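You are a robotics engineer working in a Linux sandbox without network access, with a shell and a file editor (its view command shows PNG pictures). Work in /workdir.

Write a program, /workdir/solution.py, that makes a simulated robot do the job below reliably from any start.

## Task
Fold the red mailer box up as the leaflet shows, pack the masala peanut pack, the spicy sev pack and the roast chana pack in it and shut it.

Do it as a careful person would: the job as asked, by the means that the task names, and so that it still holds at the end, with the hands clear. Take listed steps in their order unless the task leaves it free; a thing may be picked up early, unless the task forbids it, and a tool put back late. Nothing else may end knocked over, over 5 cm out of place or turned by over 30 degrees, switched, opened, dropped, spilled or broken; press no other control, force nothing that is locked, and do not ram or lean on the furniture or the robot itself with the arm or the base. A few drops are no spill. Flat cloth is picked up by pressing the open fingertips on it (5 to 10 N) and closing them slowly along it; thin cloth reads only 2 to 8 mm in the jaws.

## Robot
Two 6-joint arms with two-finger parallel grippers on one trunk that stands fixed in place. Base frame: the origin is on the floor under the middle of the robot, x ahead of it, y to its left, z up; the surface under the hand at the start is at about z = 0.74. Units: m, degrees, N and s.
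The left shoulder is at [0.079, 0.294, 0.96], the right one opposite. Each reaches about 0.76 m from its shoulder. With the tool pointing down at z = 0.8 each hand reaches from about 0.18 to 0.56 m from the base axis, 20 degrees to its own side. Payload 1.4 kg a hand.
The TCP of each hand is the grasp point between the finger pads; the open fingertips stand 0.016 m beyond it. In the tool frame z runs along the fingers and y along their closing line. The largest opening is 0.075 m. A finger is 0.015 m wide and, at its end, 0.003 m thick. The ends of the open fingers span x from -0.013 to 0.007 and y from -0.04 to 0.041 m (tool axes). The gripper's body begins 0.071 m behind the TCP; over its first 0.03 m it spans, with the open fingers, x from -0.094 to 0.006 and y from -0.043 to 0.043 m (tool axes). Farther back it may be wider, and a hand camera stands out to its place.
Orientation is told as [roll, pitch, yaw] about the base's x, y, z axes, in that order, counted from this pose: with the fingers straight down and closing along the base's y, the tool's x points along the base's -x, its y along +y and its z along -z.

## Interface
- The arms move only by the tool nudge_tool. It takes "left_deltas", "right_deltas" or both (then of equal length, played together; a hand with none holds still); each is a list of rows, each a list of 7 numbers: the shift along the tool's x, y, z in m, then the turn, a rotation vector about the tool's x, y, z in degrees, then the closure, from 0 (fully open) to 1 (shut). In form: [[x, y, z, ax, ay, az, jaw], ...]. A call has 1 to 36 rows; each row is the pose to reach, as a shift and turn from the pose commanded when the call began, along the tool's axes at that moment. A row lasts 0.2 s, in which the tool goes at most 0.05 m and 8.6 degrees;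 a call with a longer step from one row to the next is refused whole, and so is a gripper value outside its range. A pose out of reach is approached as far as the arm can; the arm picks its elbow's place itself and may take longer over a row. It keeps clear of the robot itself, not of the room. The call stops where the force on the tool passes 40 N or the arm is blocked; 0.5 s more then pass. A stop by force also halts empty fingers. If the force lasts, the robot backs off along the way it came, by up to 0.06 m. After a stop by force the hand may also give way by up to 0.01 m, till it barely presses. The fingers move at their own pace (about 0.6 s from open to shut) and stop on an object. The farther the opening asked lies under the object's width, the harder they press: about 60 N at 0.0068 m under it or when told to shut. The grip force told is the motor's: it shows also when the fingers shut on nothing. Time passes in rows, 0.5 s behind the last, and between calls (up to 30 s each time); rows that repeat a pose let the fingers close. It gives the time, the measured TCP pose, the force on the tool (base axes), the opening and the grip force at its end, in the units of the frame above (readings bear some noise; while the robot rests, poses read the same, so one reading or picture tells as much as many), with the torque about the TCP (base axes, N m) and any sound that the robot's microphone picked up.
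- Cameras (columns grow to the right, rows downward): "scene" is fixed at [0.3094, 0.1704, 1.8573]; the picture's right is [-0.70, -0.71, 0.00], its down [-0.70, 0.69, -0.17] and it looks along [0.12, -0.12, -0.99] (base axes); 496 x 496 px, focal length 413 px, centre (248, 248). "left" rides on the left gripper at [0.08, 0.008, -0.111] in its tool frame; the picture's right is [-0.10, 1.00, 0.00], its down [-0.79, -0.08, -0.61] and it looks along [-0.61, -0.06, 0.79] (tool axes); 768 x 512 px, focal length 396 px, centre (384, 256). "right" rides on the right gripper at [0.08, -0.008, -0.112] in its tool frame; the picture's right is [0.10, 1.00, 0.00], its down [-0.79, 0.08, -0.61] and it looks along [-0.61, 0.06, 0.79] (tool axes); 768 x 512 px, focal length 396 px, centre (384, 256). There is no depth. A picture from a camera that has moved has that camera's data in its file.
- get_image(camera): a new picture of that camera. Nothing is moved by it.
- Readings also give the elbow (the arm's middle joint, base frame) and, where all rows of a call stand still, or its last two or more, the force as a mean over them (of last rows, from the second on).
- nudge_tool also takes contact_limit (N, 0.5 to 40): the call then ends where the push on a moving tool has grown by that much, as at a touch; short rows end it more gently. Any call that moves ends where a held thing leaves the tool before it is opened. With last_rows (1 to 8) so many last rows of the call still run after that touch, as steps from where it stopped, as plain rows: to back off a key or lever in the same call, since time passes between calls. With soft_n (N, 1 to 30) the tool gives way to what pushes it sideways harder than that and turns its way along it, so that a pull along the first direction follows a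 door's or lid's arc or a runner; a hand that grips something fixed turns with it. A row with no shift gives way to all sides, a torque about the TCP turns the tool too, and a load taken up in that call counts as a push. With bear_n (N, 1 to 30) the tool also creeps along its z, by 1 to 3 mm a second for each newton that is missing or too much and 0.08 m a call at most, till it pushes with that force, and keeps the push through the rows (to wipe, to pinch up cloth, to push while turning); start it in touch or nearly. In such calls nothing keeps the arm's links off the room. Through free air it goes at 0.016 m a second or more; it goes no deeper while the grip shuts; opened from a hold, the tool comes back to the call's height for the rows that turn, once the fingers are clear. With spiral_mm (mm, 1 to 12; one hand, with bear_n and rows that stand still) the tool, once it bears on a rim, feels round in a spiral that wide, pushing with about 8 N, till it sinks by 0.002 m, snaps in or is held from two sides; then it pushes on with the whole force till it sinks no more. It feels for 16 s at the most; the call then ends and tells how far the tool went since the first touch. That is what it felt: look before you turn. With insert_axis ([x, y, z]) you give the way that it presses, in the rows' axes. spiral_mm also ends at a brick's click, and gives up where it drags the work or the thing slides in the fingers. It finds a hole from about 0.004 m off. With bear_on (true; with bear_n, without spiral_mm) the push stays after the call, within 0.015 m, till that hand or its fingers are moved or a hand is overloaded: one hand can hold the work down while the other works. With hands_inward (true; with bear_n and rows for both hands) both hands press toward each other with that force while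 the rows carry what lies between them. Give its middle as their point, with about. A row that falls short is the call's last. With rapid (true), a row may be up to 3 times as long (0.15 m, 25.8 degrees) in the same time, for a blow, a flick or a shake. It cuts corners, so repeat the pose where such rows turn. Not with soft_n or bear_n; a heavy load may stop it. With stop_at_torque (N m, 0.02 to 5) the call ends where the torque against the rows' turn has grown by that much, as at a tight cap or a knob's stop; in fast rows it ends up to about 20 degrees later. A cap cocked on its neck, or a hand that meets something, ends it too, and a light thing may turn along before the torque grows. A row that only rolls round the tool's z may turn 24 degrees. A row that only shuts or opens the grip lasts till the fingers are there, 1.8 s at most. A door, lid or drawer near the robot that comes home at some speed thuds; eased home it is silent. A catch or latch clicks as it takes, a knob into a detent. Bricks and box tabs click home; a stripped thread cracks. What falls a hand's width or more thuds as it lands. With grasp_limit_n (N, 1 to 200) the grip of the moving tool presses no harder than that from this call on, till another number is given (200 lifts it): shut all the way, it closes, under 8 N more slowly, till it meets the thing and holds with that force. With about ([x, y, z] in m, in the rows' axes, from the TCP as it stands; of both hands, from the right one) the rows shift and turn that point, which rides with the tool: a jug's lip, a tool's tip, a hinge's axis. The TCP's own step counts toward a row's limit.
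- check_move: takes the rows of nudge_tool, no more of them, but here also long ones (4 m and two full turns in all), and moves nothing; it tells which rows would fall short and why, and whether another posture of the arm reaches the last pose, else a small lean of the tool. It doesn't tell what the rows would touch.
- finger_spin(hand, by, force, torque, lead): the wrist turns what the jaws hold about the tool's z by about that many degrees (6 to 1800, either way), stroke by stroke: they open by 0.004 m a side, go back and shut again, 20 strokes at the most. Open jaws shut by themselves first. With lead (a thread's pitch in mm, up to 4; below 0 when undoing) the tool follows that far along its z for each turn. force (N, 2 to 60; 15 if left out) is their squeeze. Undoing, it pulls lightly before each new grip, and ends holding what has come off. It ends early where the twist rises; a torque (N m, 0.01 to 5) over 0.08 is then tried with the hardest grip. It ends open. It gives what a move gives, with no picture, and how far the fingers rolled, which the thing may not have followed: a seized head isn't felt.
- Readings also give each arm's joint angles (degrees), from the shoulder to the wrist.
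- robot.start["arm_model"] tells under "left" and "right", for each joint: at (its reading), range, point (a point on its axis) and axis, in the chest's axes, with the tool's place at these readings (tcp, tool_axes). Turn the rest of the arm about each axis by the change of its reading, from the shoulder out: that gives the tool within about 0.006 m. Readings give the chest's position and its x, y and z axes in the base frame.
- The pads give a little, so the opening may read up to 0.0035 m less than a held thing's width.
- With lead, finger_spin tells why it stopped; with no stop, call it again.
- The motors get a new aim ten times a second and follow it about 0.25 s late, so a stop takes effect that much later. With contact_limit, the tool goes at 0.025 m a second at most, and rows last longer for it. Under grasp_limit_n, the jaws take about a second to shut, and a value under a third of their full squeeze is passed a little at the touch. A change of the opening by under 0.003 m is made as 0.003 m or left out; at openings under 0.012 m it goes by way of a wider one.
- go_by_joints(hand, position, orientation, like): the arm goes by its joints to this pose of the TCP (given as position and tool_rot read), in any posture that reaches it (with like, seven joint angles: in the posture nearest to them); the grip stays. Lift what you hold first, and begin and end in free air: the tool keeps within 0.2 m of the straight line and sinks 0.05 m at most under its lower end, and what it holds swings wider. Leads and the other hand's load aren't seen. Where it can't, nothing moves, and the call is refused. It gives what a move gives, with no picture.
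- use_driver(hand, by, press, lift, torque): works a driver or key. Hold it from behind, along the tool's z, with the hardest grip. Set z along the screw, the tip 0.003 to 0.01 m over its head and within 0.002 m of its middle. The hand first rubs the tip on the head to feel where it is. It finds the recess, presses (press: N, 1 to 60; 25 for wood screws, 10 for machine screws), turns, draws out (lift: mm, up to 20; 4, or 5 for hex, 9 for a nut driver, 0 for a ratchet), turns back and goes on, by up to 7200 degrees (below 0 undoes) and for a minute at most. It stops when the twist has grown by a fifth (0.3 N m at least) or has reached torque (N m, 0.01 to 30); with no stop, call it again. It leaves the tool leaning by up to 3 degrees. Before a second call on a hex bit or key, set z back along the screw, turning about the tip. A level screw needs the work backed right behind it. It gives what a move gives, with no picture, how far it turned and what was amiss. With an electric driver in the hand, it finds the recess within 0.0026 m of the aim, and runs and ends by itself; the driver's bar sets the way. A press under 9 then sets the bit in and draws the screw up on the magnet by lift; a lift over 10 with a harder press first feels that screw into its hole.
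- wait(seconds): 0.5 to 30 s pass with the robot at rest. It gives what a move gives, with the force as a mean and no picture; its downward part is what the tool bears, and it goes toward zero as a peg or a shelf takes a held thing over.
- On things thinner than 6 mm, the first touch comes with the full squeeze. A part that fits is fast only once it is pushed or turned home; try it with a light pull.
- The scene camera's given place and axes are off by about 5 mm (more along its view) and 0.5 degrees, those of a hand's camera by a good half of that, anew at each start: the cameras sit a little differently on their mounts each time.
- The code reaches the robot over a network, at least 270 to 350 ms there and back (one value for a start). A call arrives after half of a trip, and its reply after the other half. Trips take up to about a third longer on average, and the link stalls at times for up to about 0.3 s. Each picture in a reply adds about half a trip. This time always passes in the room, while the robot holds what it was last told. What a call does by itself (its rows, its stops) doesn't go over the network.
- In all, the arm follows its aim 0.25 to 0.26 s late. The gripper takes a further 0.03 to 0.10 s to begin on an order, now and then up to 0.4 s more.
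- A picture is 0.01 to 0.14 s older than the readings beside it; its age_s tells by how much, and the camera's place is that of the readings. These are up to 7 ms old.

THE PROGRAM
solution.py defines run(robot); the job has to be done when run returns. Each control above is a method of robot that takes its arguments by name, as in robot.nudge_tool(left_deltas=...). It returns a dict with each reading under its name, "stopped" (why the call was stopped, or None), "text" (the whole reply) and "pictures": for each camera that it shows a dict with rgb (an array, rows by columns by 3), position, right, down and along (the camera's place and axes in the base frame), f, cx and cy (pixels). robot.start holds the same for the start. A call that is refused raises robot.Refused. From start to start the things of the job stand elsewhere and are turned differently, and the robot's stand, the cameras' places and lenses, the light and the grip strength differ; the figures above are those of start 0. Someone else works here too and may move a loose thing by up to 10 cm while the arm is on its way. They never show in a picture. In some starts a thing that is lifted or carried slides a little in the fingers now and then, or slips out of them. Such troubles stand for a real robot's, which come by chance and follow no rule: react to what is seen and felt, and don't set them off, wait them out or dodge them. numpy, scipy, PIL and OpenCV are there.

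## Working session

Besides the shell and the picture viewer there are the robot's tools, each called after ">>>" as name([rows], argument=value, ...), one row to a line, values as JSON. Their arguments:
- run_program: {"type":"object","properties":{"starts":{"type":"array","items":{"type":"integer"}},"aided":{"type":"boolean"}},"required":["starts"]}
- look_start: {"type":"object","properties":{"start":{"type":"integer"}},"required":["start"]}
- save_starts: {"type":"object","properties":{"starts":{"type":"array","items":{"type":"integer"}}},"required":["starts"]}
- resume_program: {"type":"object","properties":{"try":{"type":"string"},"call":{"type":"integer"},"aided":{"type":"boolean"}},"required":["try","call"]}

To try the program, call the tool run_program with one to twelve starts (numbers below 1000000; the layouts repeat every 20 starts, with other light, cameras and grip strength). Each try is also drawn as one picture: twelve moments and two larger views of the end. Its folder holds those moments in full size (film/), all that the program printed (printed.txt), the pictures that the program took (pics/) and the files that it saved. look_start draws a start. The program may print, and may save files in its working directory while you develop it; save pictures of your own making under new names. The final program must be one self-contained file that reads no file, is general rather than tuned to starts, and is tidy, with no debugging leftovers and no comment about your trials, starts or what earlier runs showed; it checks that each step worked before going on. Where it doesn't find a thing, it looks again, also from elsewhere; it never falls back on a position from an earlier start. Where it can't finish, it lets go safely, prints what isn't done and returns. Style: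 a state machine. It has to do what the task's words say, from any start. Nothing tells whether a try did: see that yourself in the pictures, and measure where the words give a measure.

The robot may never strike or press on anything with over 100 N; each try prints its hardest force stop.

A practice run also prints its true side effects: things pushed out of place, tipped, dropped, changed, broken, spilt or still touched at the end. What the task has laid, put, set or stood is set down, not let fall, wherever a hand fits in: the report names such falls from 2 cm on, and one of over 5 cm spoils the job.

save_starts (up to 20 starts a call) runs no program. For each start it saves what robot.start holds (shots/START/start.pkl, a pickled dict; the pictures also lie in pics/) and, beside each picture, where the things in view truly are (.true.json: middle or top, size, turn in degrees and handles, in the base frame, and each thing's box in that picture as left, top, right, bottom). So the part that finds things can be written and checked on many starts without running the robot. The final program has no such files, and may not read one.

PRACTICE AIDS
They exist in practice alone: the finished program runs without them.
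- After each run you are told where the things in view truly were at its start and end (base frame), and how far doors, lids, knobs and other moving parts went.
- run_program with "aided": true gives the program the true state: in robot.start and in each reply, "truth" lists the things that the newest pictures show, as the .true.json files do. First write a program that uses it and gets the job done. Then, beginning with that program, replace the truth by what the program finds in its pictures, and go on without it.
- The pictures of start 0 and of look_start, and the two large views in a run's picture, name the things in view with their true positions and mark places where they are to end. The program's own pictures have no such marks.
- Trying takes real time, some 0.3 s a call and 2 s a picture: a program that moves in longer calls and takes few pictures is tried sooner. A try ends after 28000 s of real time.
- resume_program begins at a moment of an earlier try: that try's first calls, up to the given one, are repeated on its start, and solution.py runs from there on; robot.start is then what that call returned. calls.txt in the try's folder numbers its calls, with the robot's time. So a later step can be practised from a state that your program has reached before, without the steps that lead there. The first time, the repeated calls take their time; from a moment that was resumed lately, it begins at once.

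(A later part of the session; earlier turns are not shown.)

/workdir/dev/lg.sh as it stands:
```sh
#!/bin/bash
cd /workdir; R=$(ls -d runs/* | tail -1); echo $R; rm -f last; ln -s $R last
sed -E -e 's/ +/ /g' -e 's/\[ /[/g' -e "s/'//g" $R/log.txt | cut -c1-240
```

```bash
cd /workdir; dev/lg.sh | sed -E 's/(fearR|outerR|topR|bearR|innerR|wingL|fearL|bearL): [-0-9.]+,? ?//g' | tail -14
```

```text
 SEE spreadL #131 {topL: 93.3, innerL: 24.5, outerL: 90.3, front: 88.4, back: 84.7, } ([0.405, 0.174, 0.741], 17.0, 0)
 SEE sinkL #133 {innerL: 41.0, topL: 96.7, outerL: 90.2, front: 88.5, back: 85.4, } ([0.405, 0.174, 0.741], 17.0, 0)
t254 close l at[6.6 65.5 27.4] e[-1.4 -2.5 1.4] F[0.8 1.4 -1.8] w38.1
 SEE closeL #135 {innerL: 57.3, outerL: 90.0, topL: 97.9, front: 88.5, back: 85.7, } ([0.405, 0.174, 0.741], 17.0, 0)
t256 close l at[7.5 68.3 27.5] e[-0.5 -9.7 7.5] F[0. 0. 0.] w29.1
 {stopped: stopped in row 4 (left hand): the held thing left the tool; the commanded pose is now the measured one, stopped in row 4 (left hand): the held thing left the tool; the commanded pose is now the measured one}
 SEE c16L #137 {innerL: 66.7, outerL: 90.4, topL: 94.1, front: 88.5, back: 85.9, } ([0.406, 0.174, 0.742], 17.0, 0)
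t257 close l at[7.8 74.7 27.2] e[-0.2 -10.3 9.2] F[3.3 2. -7.4] w29.1
t259 pinch l at[8.4 74.3 27.1] e[0.4 -10.7 9.1] F[3.4 1.9 -7.4] w28.4
 SEE pinchL #140 {innerL: 70.6, outerL: 90.5, topL: 91.2, front: 88.3, back: 85.8, } ([0.407, 0.174, 0.741], 17.0, 0)
t260 open l at[7.3 78. 18.6] e[0.2 -7.3 0.6] F[0.6 1.3 -0.4] w45.4
 SEE openL #142 {outerL: 89.1, innerL: 63.5, topL: 96.9, front: 88.3, back: 85.8, } ([0.407, 0.174, 0.741], 17.0, 0)
t262 up l at[-22.2 86.2 105.7] e[-2.2 1.2 -4.3] F[-0.5 -0.2 2.5] w45.4
 SEE upL #144 {innerL: 37.6, front: 88.4, topL: 56.3, outerL: 51.6, back: 85.6} ([0.404, 0.176, 0.742], 18.0, 0)
```

```bash
cd /workdir; ls dev runs | head -120
```

```text
dev:
a1.py
a2.py
a3.py
a4.py
a5.py
a6.py
a7.py
b1.py
b2.py
base.py
beg.py
box.py
crop.py
dbg.py
dry.py
e1.py
e10.py
e12.py
e13.py
e14.py
e15.py
e16.py
e17.py
e18.py
e19.py
e2.py
e20.py
e21.py
e22.py
e3.py
e4.py
e5.py
e6.py
e7.py
e8.py
e9.py
fold.py
geo.py
kin.py
lg.sh
lib.py
mk.sh
mont.py
ov.py
scan.py
side.py
steps.py
steps_old.py
vis.py

runs:
002_start0
003_start0
004_start0
005_start0
006_start0
007_start0
008_start0
009_start0
010_start0
011_start0
012_start0
013_start0
014_start0
015_start0
016_start0
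017_start0
018_start0
019_start0
020_start0
021_start0
022_start0
023_start0
024_start0
025_start0
026_start0
027_start0
028_start0
029_start0
030_start0
031_start0
032_start0
033_start0
034_start0
035_start0
036_start0
037_start0
038_start0
039_start0
040_start0
041_start0
042_start0
043_start0
044_start0
045_start0
046_start0
047_start0
048_start0
049_start0
050_start0
051_start0
052_start0
053_start0
054_start0
055_start0
056_start0
057_start0
058_start0
059_start0
060_start0
061_start0
062_start0
063_start0
064_start0
```

```bash
cd /workdir/dev; cat lib.py box.py dbg.py
```

```text
import re

import numpy as np
from scipy.spatial.transform import Rotation

# Lengths are in mm and angles in degrees throughout; only the calls to the robot use metres.
HANDS=('left','right')
SIDE={'left':1,'right':-1}
TABLE=740.0
EX,EY,EZ=np.eye(3)
PAD=37.5                                                   # half the largest opening
TIP=np.array([0,0,16.0])
DOWN=np.diag([-1.0,1,-1])
JOINT_LOW=np.array([-148,-88,2,-88,2,-118.0])
JOINT_HIGH=np.array([173,118,175,88,178,118.0])
JOINT_STIFFNESS=np.array([80,80,80,10,10,10.0])*1000      # N mm per radian

def vec(*a): return np.array(a,float)
def sind(a): return np.sin(np.radians(a))
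def cosd(a): return np.cos(np.radians(a))
def unit(v): return v/np.linalg.norm(v)
def turn(v):
    """Rotation matrix of a rotation vector in degrees."""
    t=np.linalg.norm(v)
    if t<1e-9: return np.eye(3)
    K=np.array([[0,-v[2],v[1]],[v[2],0,-v[0]],[-v[1],v[0],0]])/t
    return np.eye(3)+sind(t)*K+(1-cosd(t))*K@K
def rot(axis,angle): return turn(unit(np.asarray(axis,float))*angle)
def turn_of(R): return Rotation.from_matrix(R).as_rotvec(degrees=True)
def tool(az,el,roll=0):
    """Fingers towards azimuth az, el below level; at roll 0 they close level and the camera is behind."""
    return rot(EZ,az)@rot(EY,el-90)@DOWN@rot(EZ,roll)

def forward(hand,q):
    """TCP, tool axes, and a point and the axis of each joint."""
    s=SIDE[hand]; u=vec(cosd(q[0]),-s*sind(q[0]),0); n=np.cross(EZ,u)
    d=lambda a:sind(a)*u+cosd(a)*EZ
    foot=vec(60,300*s,960); shoulder=foot+20*u; elbow=shoulder+264*d(q[1])
    a=q[1]+q[2]; bend=elbow+245*d(a)+60*d(a-90)
    wrist=bend+74*d(a+q[3]); up=d(a+q[3]-90)
    z=rot(s*up,q[4]-90)@d(a+q[3]); x=rot(-s*z,q[5])@-up
    return (wrist+166*z+44*x,np.c_[x,np.cross(z,x),z],
            np.array([foot,shoulder,elbow,bend,wrist,wrist]),np.array([-s*EZ,n,n,n,s*up,-s*z]))

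def inverse(hand,p,R):
    """Joint angles for a pose of the TCP, or None when it is too far."""
    s=SIDE[hand]; z=R[:,2]; W=p+R@vec(-44,0,-166)-vec(60,300*s,960)
    az=np.arctan2(W[1],W[0]); u=vec(np.cos(az),np.sin(az),0)
    pitch=np.arctan2(-z[2],z@u)
    r=W@u-20-74*np.cos(pitch); h=W[2]+74*np.sin(pitch)
    upper,fore,D=264,np.hypot(245,60),np.hypot(r,h)
    if not 30<D<upper+fore: return None
    a1=np.arctan2(h,r)+np.arccos((upper**2+D*D-fore**2)/(2*upper*D))
    a2=np.arctan2(h-upper*np.sin(a1),r-upper*np.cos(a1))-np.arctan2(60,245)
    x0=-(np.sin(pitch)*u+np.cos(pitch)*EZ)
    return np.degrees([-s*az,np.pi/2-a1,a1-a2,pitch+a2,np.pi/2+s*np.arcsin(np.clip(z@np.cross(EZ,u),-1,1)),
                       -s*np.arctan2(np.cross(x0,R[:,0])@z,x0@R[:,0])])

def margin(hand,p,R):
    """Degrees left to the nearest joint limit."""
    q=inverse(hand,p,R)
    return -99.0 if q is None else float(np.minimum(q-JOINT_LOW,JOINT_HIGH-q).min())

class Aim:
    """Where a point of the tool is to be, how the tool is turned, and what it pushes with."""
    def __init__(self,point,R,at=TIP,push=(0,0,0),jaw=None,st=None,step=None):
        self.point,self.R,self.at,self.push,self.jaw,self.step=vec(*point),R,vec(*at),vec(*push),jaw,step
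        self.st=st
    @property
    def tcp(self): return self.point-self.R@self.at
    def but(self,**change):
        new=Aim(self.point,self.R,self.at,self.push,self.jaw,self.st)
        for name,value in change.items(): setattr(new,name,vec(*value) if name in('point','at','push') else value)
        return new

class Trouble(Exception):
    """A step did not go as planned."""

class Arms:
    def __init__(self,robot):
        self.robot=robot; self.reading=robot.start
        self.sent={h:self.pose(h) for h in HANDS}
        self.jaw={h:float(np.clip(1-self.width(h)/75,0,1)) for h in HANDS}
        self.aim={h:Aim(self.sent[h][0],self.sent[h][1],(0,0,0)) for h in HANDS}
    def pose(self,hand):
        R=Rotation.from_euler('xyz',self.reading[hand+'_tool_rot'],degrees=True).as_matrix()@DOWN
        return vec(*self.reading[hand+'_position'])*1000,R
    def width(self,hand): return self.reading[hand+'_grip_width']*1000
    def where(self,hand,at=None):
        p,R=self.pose(hand); return p+R@(self.aim[hand].at if at is None else at)
    def command(self,hand,aim):
        """The pose to ask for, so that the soft joints give way to the aim under its push."""
        p,R=aim.tcp,aim.R
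        q=inverse(hand,p,R)
        if q is None or not aim.push.any(): return p,R
        _,_,points,axes=forward(hand,q)
        torque=np.cross(axes,aim.point-points)@aim.push
        p1,R1,_,_=forward(hand,q+np.degrees(torque/JOINT_STIFFNESS))
        return p1,R1
    def force(self,hand):
        """What the aimed point pushes with, from how far the joints give way."""
        q,qc=inverse(hand,*self.pose(hand)),inverse(hand,*self.sent[hand])
        if q is None or qc is None: return np.zeros(3)
        _,_,points,axes=forward(hand,q); trust=vec(.25,.15,.15,1,1,1)
        J=np.cross(axes,self.where(hand)-points)
        return np.linalg.lstsq(J*trust[:,None],JOINT_STIFFNESS*np.radians(qc-q)*trust,rcond=None)[0]
    def move(self,hand,*aims,**how): return self.play({hand:aims},**how)
    def play(self,paths,step=40,bend=8,rest=0,tag='',loose=False,**options):
        """Take the hands through their aims, side by side, in rows of at most step mm and bend degrees."""
        rows={}
        for hand,aims in paths.items():
            rows[hand]=[]; (p0,R0),j0=self.sent[hand],self.jaw[hand]
            for aim in aims:
                p,R=self.command(hand,aim); jaw=j0 if aim.jaw is None else aim.jaw; v=turn_of(R0.T@R)
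                n=max(1,int(np.ceil(np.linalg.norm(p-p0)/(aim.step or step))),int(np.ceil(np.linalg.norm(v)/bend)))
                rows[hand]+=[(p0+(p-p0)*k/n,R0@turn(v*k/n),j0+(jaw-j0)*k/n) for k in range(1,n+1)]
                p0,R0,j0=p,R,jaw
            self.aim[hand]=aims[-1]
        count=max(map(len,rows.values()))+rest
        for hand in rows: rows[hand]+=rows[hand][-1:]*(count-len(rows[hand]))
        first=0
        while first<count:
            call=dict(options); last=min(first+36,count)
            for hand in rows:
                p0,R0=self.sent[hand]; call[hand+'_deltas']=[]
                for p,R,jaw in rows[hand][first:last]:
                    call[hand+'_deltas'].append([*map(float,R0.T@(p-p0)/1000),*map(float,turn_of(R0.T@R)),float(jaw)])
            self.reading=reply=self.robot.nudge_tool(**call)
            short=[key for key in reply if 'reach' in key]
            for hand in rows:
                p,R,self.jaw[hand]=rows[hand][last-1]
                self.sent[hand]=self.pose(hand) if reply['stopped'] or any(key.startswith(hand) for key in short) else (p,R)
            show(self,rows,tag)
            if loose and reply['stopped'] and 'left the tool' in reply['stopped']:
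                last=first+int(re.search(r'row (\d+)',reply['stopped'])[1])
            elif reply['stopped'] or short: raise Trouble(reply['stopped'] or '; '.join(f'{k}: {reply[k]}' for k in short))
            first=last
        return reply
    def settle(self,hand):
        """Command the pose that the hand has, so that all later shifts count from a known pose."""
        p,R=self.pose(hand)
        angles=Rotation.from_matrix(R@DOWN).as_euler('xyz',degrees=True)
        self.reading=self.robot.go_by_joints(hand=hand,position=[*map(float,p/1000)],orientation=[*map(float,angles)])
        self.sent[hand]=(p,R)
    def swing(self,**goals):
        """Free moves along straight lines in the joints."""
        paths={}
        for hand,aims in goals.items():
            q0=inverse(hand,*self.sent[hand]); paths[hand]=[]
            for aim in aims:
                q=inverse(hand,aim.tcp,aim.R)
                if q is None: raise Trouble(f'the {hand} hand cannot reach {aim.point.round()}')
                p0,R0=forward(hand,q0)[:2]
                n=int(np.ceil(max(np.linalg.norm(aim.tcp-p0)/38,np.linalg.norm(turn_of(R0.T@aim.R))/7.4,np.abs(q-q0).max()/10,1)))
                paths[hand]+=[Aim(*forward(hand,q0+(q-q0)*k/n)[:2],at=(0,0,0),jaw=aim.jaw) for k in range(1,n)]+[aim]
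                q0=q
        return self.play(paths,step=49,bend=8.5,tag='swing')
# ---------------------------------------------------------------- the box (mm; X to the lid, Y to the left)
CARD=2.7
def _both(half): return half+[(x,-y) for x,y in half[::-1]]
def _panels():
    notch=[(-121.6+10*np.sin(t),10*np.cos(t)) for t in np.linspace(0,1.3,4)]
    corner=[(264+25*np.sin(t),52+25*np.cos(t)) for t in np.linspace(0,np.pi/2,5)]
    P={'base':(None,None,_both([(-56.4,93.2),(56.4,93.2)])),
       'front':('base',(0,-56.4),_both([(-56.4,89.8),(-121.6,89.8)]+notch)),
       'back':('base',(0,56.4),_both([(56.4,89.8),(121.7,89.8)])),
       'lid':('back',(0,121.7),_both([(121.7,81.6),(230.7,81.6)])),
       'tuck':('lid',(0,230.7),_both([(230.7,77)]+corner))}
    ear=[(60,89.8),(60,139),(63,142),(104,142),(117.3,118),(119.5,89.8)]
    wing=[(123,81.6),(127,100),(136,114),(150,126),(170,137),(203,137),(222,81.6)]
    for s,n in ((1,'L'),(-1,'R')):
        m=lambda poly,k=1:[(k*x,s*y) for x,y in poly]
        P['fear'+n]=('front',(1,s*89.8),m(ear,-1))
        P['bear'+n]=('back',(1,s*89.8),m(ear))
        P['wing'+n]=('lid',(1,s*81.6),m(wing))
        P['outer'+n]=('base',(1,s*93.2),m([(-58.2,93.2),(-58.2,158.3),(58.2,158.3),(58.2,93.2)]))
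        P['top'+n]=('outer'+n,(1,s*158.3),m([(-54,158.3),(-54,165.3),(54,165.3),(54,158.3)]))
        P['inner'+n]=('top'+n,(1,s*165.3),m([(-54,165.3),(-51,228.3),(51,228.3),(54,165.3)]))
    return P
PANELS=_panels()
def fold(angles):
    """For each panel the turn and shift that take its flat coordinates to the box frame."""
    T={'base':(np.eye(3),np.zeros(3))}
    for name,(parent,hinge,_) in PANELS.items():
        if parent:
            out=np.eye(3)[hinge[0]]*np.sign(hinge[1]); at=out*abs(hinge[1])+[0,0,CARD/2]
            R=rot(np.cross(out,[0,0,1]),angles.get(name,0)); Rp,tp=T[parent]
            T[name]=(Rp@R,tp+Rp@(at-R@at))
    return T
def spot(angles,name,x,y,z=0):
    R,t=fold(angles)[name]; return R@vec(x,y,z)+t
class Box:
    """Where the box stands and how far each crease is folded."""
    def __init__(self,x,y,yaw):
        self.angles={}; self.place(x,y,yaw)
    def place(self,x,y,yaw): self.origin,self.yaw,self.R=vec(x,y,TABLE),yaw,rot(EZ,yaw)
    def world(self,p): return self.origin+self.R@vec(*p)
    def local(self,p): return self.R.T@(p-self.origin)
    def aim(self,point,R,at=TIP,push=(0,0,0),jaw=None,st=None,step=None):
        return Aim(self.world(point),self.R@R,at,self.R@vec(*push),jaw,st,step)
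np.set_printoptions(precision=1,suppress=True,linewidth=200)
A=np.array
_LOG=open('log.txt','w')
def log(*a): print(*a,file=_LOG); _LOG.flush()
CTX={}
def show(s,hs,tag):
    r=s.reading; b=CTX.get('box')
    for h in hs:
        if tag=='swing' or tag in CTX.get('mute',()): continue
        w=s.where(h); e=w-s.aim[h].point; F=s.force(h)
        if b: w=b.local(w); e=b.R.T@e; F=b.R.T@F
        log(f"t{r['time']:.0f} {tag} {h[0]} at{w} e{e} F{F} w{s.width(h):.1f}")
    ex={k:v for k,v in r.items() if not any(k==h+'_'+x for h in HANDS for x in ('position','tool_rot','wrist_force','wrist_torque','grip_width','grip_force','joint angles','elbow')) and k not in('text','time','truth','pictures','chest position','chest axes') and 'allow a turn' not in k and 'mean force' not in k and v}
    if ex: log('   ',ex)
TN={'front wall':'front','back wall':'back','lid':'lid','tuck flap':'tuck'}
for _s,_n in(('left','L'),('right','R')):
    for _a,_b in(('front ear','fear'),('back ear','bear'),('outer wall','outer'),('wall top','top'),('inner wall','inner'),('lid wing','wing')): TN[f'{_s} {_a}']=_b+_n
def peek(arms,box,cam='scene',name=None,keep=True):
    import pickle
    r=arms.robot.get_image(camera=cam); T=r.get('truth') or []
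    ang={TN[t['name'][15:]]:t['now'] for t in T if 'now' in t}
    b=[t for t in T if t['name']=='red mailer box']
    if keep:
        box.angles.update(ang)
        if b: box.place(b[0]['centre'][0]*1000,b[0]['centre'][1]*1000,(b[0]['yaw']+270)%360-180 if abs(((b[0]['yaw']+90-box.yaw)+180)%360-180)<90 else (b[0]['yaw']+90)%360-180)
    if name: pickle.dump({'pic':r['pictures'][cam],'truth':T,'read':{k:v for k,v in arms.reading.items() if k not in('pictures','arm_model')},'n':CTX.get('n',0),
        'state':dict(sent=arms.sent,jaw=arms.jaw,aim={h:vars(a) for h,a in arms.aim.items()},pose=(*box.origin[:2],box.yaw),angles=box.angles)},open(f'{name}_{cam}.pkl','wb'))
    if T and 'see' not in CTX.get('mute',()): log('  SEE',name or '','#%d'%CTX.get('n',0),{k:v for k,v in ang.items() if abs(v)>0.5},(b[0]['centre'],b[0]['yaw']+90,b[0]['tilt']) if b else '')
    return ang
class Counted:
    def __init__(s,robot): s._r=robot
    def __getattr__(s,k):
        v=getattr(s._r,k)
        if k in('start','Refused'): return v
        def call(**a):
            CTX['n']=CTX.get('n',0)+1; return v(**a)
        return call
```

```bash
cd /workdir/dev; cat steps.py fold.py
```

```text
def ease(hand,aim):
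    q=inverse(hand,aim.tcp,aim.R)
    return -99 if q is None else min(margin(hand,aim.tcp,aim.R),q[2]-25)
def bearing(hand,point): return np.degrees(np.arctan2(point[1]-300*SIDE[hand],point[0]-60))
def natural(hand,points,steepest=85):
    """The steepest easy way to point at all these places."""
    az=bearing(hand,np.mean(points,0))
    for el in range(steepest,34,-5):
        R=tool(az,el)
        if min(ease(hand,Aim(p+(0,0,z),R)) for p in points for z in(0,40))>14: return R
    raise Trouble(f'the {hand} hand cannot reach')
def home(hand): return Aim((310,SIDE[hand]*(360 if hand=='left' else 200),910),tool(0 if hand=='left' else 30,80),jaw=1)
def press(arms,spots,force):
    """Set the shut fingertips down and lean on them."""
    arms.swing(**{h:[a.but(point=a.point+(0,0,45),jaw=1)] for h,a in spots.items()})
    arms.play({h:[a.but(point=a.point+(0,0,12)),a.but(point=a.point-(0,0,4),push=(0,0,-1),step=4)] for h,a in spots.items()},step=15,tag='down')
    arms.play({h:[a.but(point=arms.where(h),push=(0,0,-force))] for h,a in spots.items()},step=12,tag='press')
def release(arms,hands,by=45):
    paths={}
    for h in hands:
        aim=arms.aim[h].but(point=arms.where(h),push=(0,0,0))
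        paths[h]=[aim,aim.but(point=aim.point+(0,0,12)),aim.but(point=aim.point+(0,0,by))]
    arms.play(paths,step=20,tag='release')
def shove(arms,box,x,y,yaw,grips,force=12):
    """Slide and turn the card under two pressing fingertips."""
    start=vec(*box.origin[:2],box.yaw); goal=vec(x,y,yaw)
    poses=[Box(*(start+(goal-start)*k)) for k in np.linspace(0,1,9)]
    tracks={h:np.array([b.world((*g,CARD)) for b in poses]) for h,g in grips.items()}
    R={h:natural(h,tracks[h]) for h in grips}
    press(arms,{h:Aim(tracks[h][0],R[h]) for h in grips},force)
    paths={}
    for h,track in tracks.items():
        level=vec(0,0,arms.aim[h].point[2]-track[0][2]); way=np.gradient(track,axis=0)
        paths[h]=[Aim(p+level,R[h],push=force*(0.5*unit(v)-EZ),st={'pose':(*b.origin[:2],b.yaw)}) for p,v,b in zip(track,way,poses)]
    count=max(len(p) for p in paths.values())
    arms.play(paths,step=60,tag='shove')
    release(arms,list(grips))
    box.place(x,y,yaw)
def place(arms,box,x,y,yaw):
    for k in range(5):
        if abs(yaw-box.yaw)<7 and np.hypot(x-box.origin[0],y-box.origin[1])<12: break
        by=np.clip(yaw-box.yaw+5*np.sign(yaw-box.yaw),-55,55)
        g=rot(EZ,-box.yaw-by/2)@vec(0,105,0)
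        shove(arms,box,x,190 if box.yaw+by<60 else y,box.yaw+by,{'left':g[:2],'right':-g[:2]})
        peek(arms,box,'left')
def heading(v): return np.degrees(np.arctan2(v[1],v[0]))
def hold(arms,box,hand,point,R,force=24):
    press(arms,{hand:box.aim((*point,CARD),R)},force)
def scoop_pose(hand,box,edge,inward):
    """Ways to turn the open hand so that the pad of its outer finger faces an edge."""
    side=np.cross(EZ,inward); away=box.R.T@(box.world(edge)-vec(60,300*SIDE[hand],0))
    side*=np.sign(side@away)
    lead=np.cross(inward,side)[2]
    pose=lambda lean,tilt,yaw=0:rot(EZ,lead*yaw)@rot(np.cross(inward,EZ),lean)@tool(heading(side),90-tilt)
    return pose,vec(5,-PAD*np.sign(pose(0,0)[:,1]@inward),16)
def touch_down(arms,box,hand,point,R,at,jaw):
    arms.swing(**{hand:[box.aim(point+45*EZ,R,at,jaw=jaw)]})
    arms.move(hand,box.aim(point+12*EZ,R,at),box.aim(point-4*EZ,R,at,-EZ,step=4),step=15,rest=1,tag='touch')
    return box.local(arms.where(hand))[2]*EZ
def flick(arms,box,hand,edge,inward,panel,states,lifts,N=8):
    """Lift a lying edge by friction on one corner of a pad, so far that it stays up a little."""
    pose,at=scoop_pose(hand,box,edge,inward); R=pose(10,24,13)
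    level=touch_down(arms,box,hand,edge-14*inward,R,at,0)
    arms.move(hand,box.aim(edge+level,R,at,N*inward-1.5*EZ),step=7,tag='seat')
    met=box.local(arms.where(hand)); aims=[]
    if (met-edge)@inward>14: raise Trouble('the finger missed the edge')
    for state,T in zip(states,lifts):
        Rp,tp=fold(state)[panel]
        aims.append(box.aim(Rp@edge+tp+met-edge,pose(10+np.linalg.norm(turn_of(Rp))*0.3,24,13),at,Rp@(N*inward+T*EZ),st=state))
    arms.move(hand,*aims,step=40,tag='flick')
    here=box.local(arms.where(hand))
    arms.move(hand,box.aim(here,pose(25,24),at),box.aim(edge-40*inward+0.7*here[2]*EZ,pose(35,24),at),tag='away')
def slide_under(arms,box,hand,edge,inward,depth=26):
    pose,at=scoop_pose(hand,box,edge,inward); R=pose(52,24)
    level=touch_down(arms,box,hand,edge-20*inward,R,at,0)
    arms.move(hand,box.aim(edge+level+depth*inward,R,at,1.5*inward-0.5*EZ),step=10,tag='under')
class Crease:
    """Polar places round a crease of the base: angle from the table, distance from the crease."""
    def __init__(self,box,hand,name,along=0):
        self.box,self.name=box,name; axis,at=PANELS[name][1]
        self.out=np.eye(3)[axis]*np.sign(at); self.hinge=self.out*abs(at)+np.eye(3)[1-axis]*along+EZ*CARD/2
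        self.pose,self.pad=scoop_pose(hand,box,self.hinge,-self.out)
    def aim(self,a,r,T=0,lean=50,tilt=24,jaw=1,off=4):
        e=self.out*cosd(a)+EZ*sind(a); n=EZ*cosd(a)-self.out*sind(a)
        return self.box.aim(self.hinge+r*e-off*n,self.pose(lean,tilt),self.pad if jaw==0 else TIP,T*n,jaw,{self.name:a})
    def angle(self,arms,hand,off=4):
        d=self.box.local(arms.where(hand))-self.hinge; u,v=d@self.out,d[2]
        return np.degrees(np.arctan2(v,u)+np.arcsin(off/max(np.hypot(u,v),10)))%360
def drive(arms,hand,c,first,last,aim,T,most=12,tag='drive'):
    """Sweep a panel up to an angle, pushing harder for as long as the finger lags."""
    for k in range(4):
        arms.move(hand,*[aim(a,T) for a in np.linspace(first,last,int(abs(last-first)/12)+2)[1:]],step=18,tag=tag)
        first=c.angle(arms,hand); lag=last-first
        if lag<5 or T>=most: break
        T=min(most,T+0.16*lag)
    return T
def hold_for(arms,box,hand,sign,X,Y,lean):
    """Press on the base, leaning away from the wall on the side that sign tells."""
    pose,_=scoop_pose(hand,box,vec(X,Y,0),sign*EX)
    hold(arms,box,hand,(X,Y),pose(lean,15))
def park(arms,*hands): arms.swing(**{h:[home(h)] for h in hands})
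def raise_lid(arms,c,first,last):
    """With the lower finger deep under the tuck flap, swing the lid and the back wall up, dragging outward."""
    arms.move('left',*[c.aim(a,np.interp(a,(15,50),(172,184)),1.2,55,jaw=0) for a in np.linspace(first,last,int((last-first)/12)+1)],step=25,tag='raise')
def lift_chain(arms,box):
    hold_for(arms,box,'right',1,-30,20,30)
    flick(arms,box,'left',vec(289,20,0),-EX,'tuck',[{'back':a,'lid':b,'tuck':c} for a,b,c in ((3,5,3),(5,11,6),(6,19,8),(6,27,8))],(1,1.6,2.2,2.5))
    peek(arms,box,'left','flick')
    slide_under(arms,box,'left',vec(289,20,0),-EX,58); box.angles.update(lid=0,tuck=0)
    c=Crease(box,'left','back',20)
    raise_lid(arms,c,14,52)
    peek(arms,box,'right','up')
    arms.move('left',*[c.aim(a,r,0,52,jaw=0) for a,r in ((35,195),(20,215),(20,255))],tag='out')
    release(arms,['right']); peek(arms,box,'left','down')
def crush(arms,hand,c,first,T,forces):
    lean=lambda a:np.interp(a,(90,150),(52,30))
    T=drive(arms,hand,c,first,130,lambda a,T:c.aim(a,52,T,lean(a)),T)
    for a,more in zip((143,150,155,158,160),forces):
        arms.move(hand,c.aim(a,52,T+more,lean(a)),step=10,tag='crush'); log('   angle',c.angle(arms,hand)); ang=peek(arms,c.box,hand,keep=False)
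        if ang.get(c.name,0)>153: break
    arms.move(hand,c.aim(140,52,0,32),c.aim(115,52,0,42),c.aim(80,60,0,50).but(st={c.name:88}),c.aim(50,110).but(st=None),step=20,tag='out')
def fold_front(arms,box):
    park(arms,'right'); a=box.angles['back']
    pose,_=scoop_pose('left',box,vec(100,20,0),-EX); R=pose(5,15)
    c=Crease(box,'left','back',20); high=box.local(c.aim(a,45,off=0).point)
    arms.swing(left=[box.aim((230,20,200),pose(30,20),jaw=1),box.aim(high+(0,0,90),R)])
    arms.move('left',box.aim(high+(0,0,12),R),box.aim((*high[:2],4),R,push=(0,0,-5),step=6),tag='tip')
    f=Crease(box,'right','front',20)
    arms.swing(right=[f.aim(25,130,lean=52,jaw=0).but(st=None)])
    arms.move('right',f.aim(8,95,lean=52,jaw=0).but(st=None),f.aim(16,45,lean=52,jaw=0),step=20,tag='under')
    release(arms,['left'],60)
    hold_for(arms,box,'left',-1,20,10,36)
    T=drive(arms,'right',f,16,72,lambda a,T:f.aim(a,48,T*min(1,a/30),52,jaw=0),6)
    peek(arms,box,'right','fup')
    arms.move('right',f.aim(45,50,0,52,jaw=0),f.aim(22,70,0,52,jaw=0),f.aim(12,110,0,52,jaw=0),f.aim(12,115,0,55).but(st=None),f.aim(20,58,0,55),tag='out')
    crush(arms,'right',f,25,T-1,(5,9,12,15,18))
    release(arms,['left'],90); peek(arms,box,'right','frest')
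def fold_back(arms,box):
    c=Crease(box,'left','back',20); a=box.angles['back']
    arms.swing(left=[box.aim((230,20,220),c.pose(30,20),jaw=1),c.aim(a,275,jaw=0).but(st=None)],right=[box.aim((-100,20,150),scoop_pose('right',box,vec(0,20,0),EX)[0](20,15),jaw=1)])
    pose,_=scoop_pose('right',box,vec(-15,20,0),EX)
    arms.swing(right=[box.aim((-18,0,110),pose(0,15))])
    hold(arms,box,'right',(-18,0),pose(0,15))
    arms.move('right',arms.aim['right'].but(R=box.R@pose(32,15),st={'front':50}),tag='lean'); peek(arms,box,'right','lean',keep=False)
    arms.move('left',c.aim(a-8,245,0,55,jaw=0).but(st=None),c.aim(a-8,172,0,55,jaw=0).but(st=None),tag='under')
    raise_lid(arms,c,a,110); peek(arms,box,'left','b1')
    arms.move('left',c.aim(85,190,0,52,jaw=0),c.aim(55,200,0,52,jaw=0).but(st={'back':62}),c.aim(42,245,0,52,jaw=0).but(st=None),c.aim(38,245,0,55).but(st=None),c.aim(30,130,0,58).but(st=None),c.aim(42,58,0,58).but(st=None),tag='out')
    peek(arms,box,'left','b2')
    crush(arms,'left',c,50,5.5,(10,16,21,25,28))
    arms.move('right',arms.aim['right'].but(R=box.R@pose(0,15),st={'front':88}),tag='lean')
    release(arms,['right'],100); peek(arms,box,'left','brest'); peek(arms,box,'right','brest')
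```

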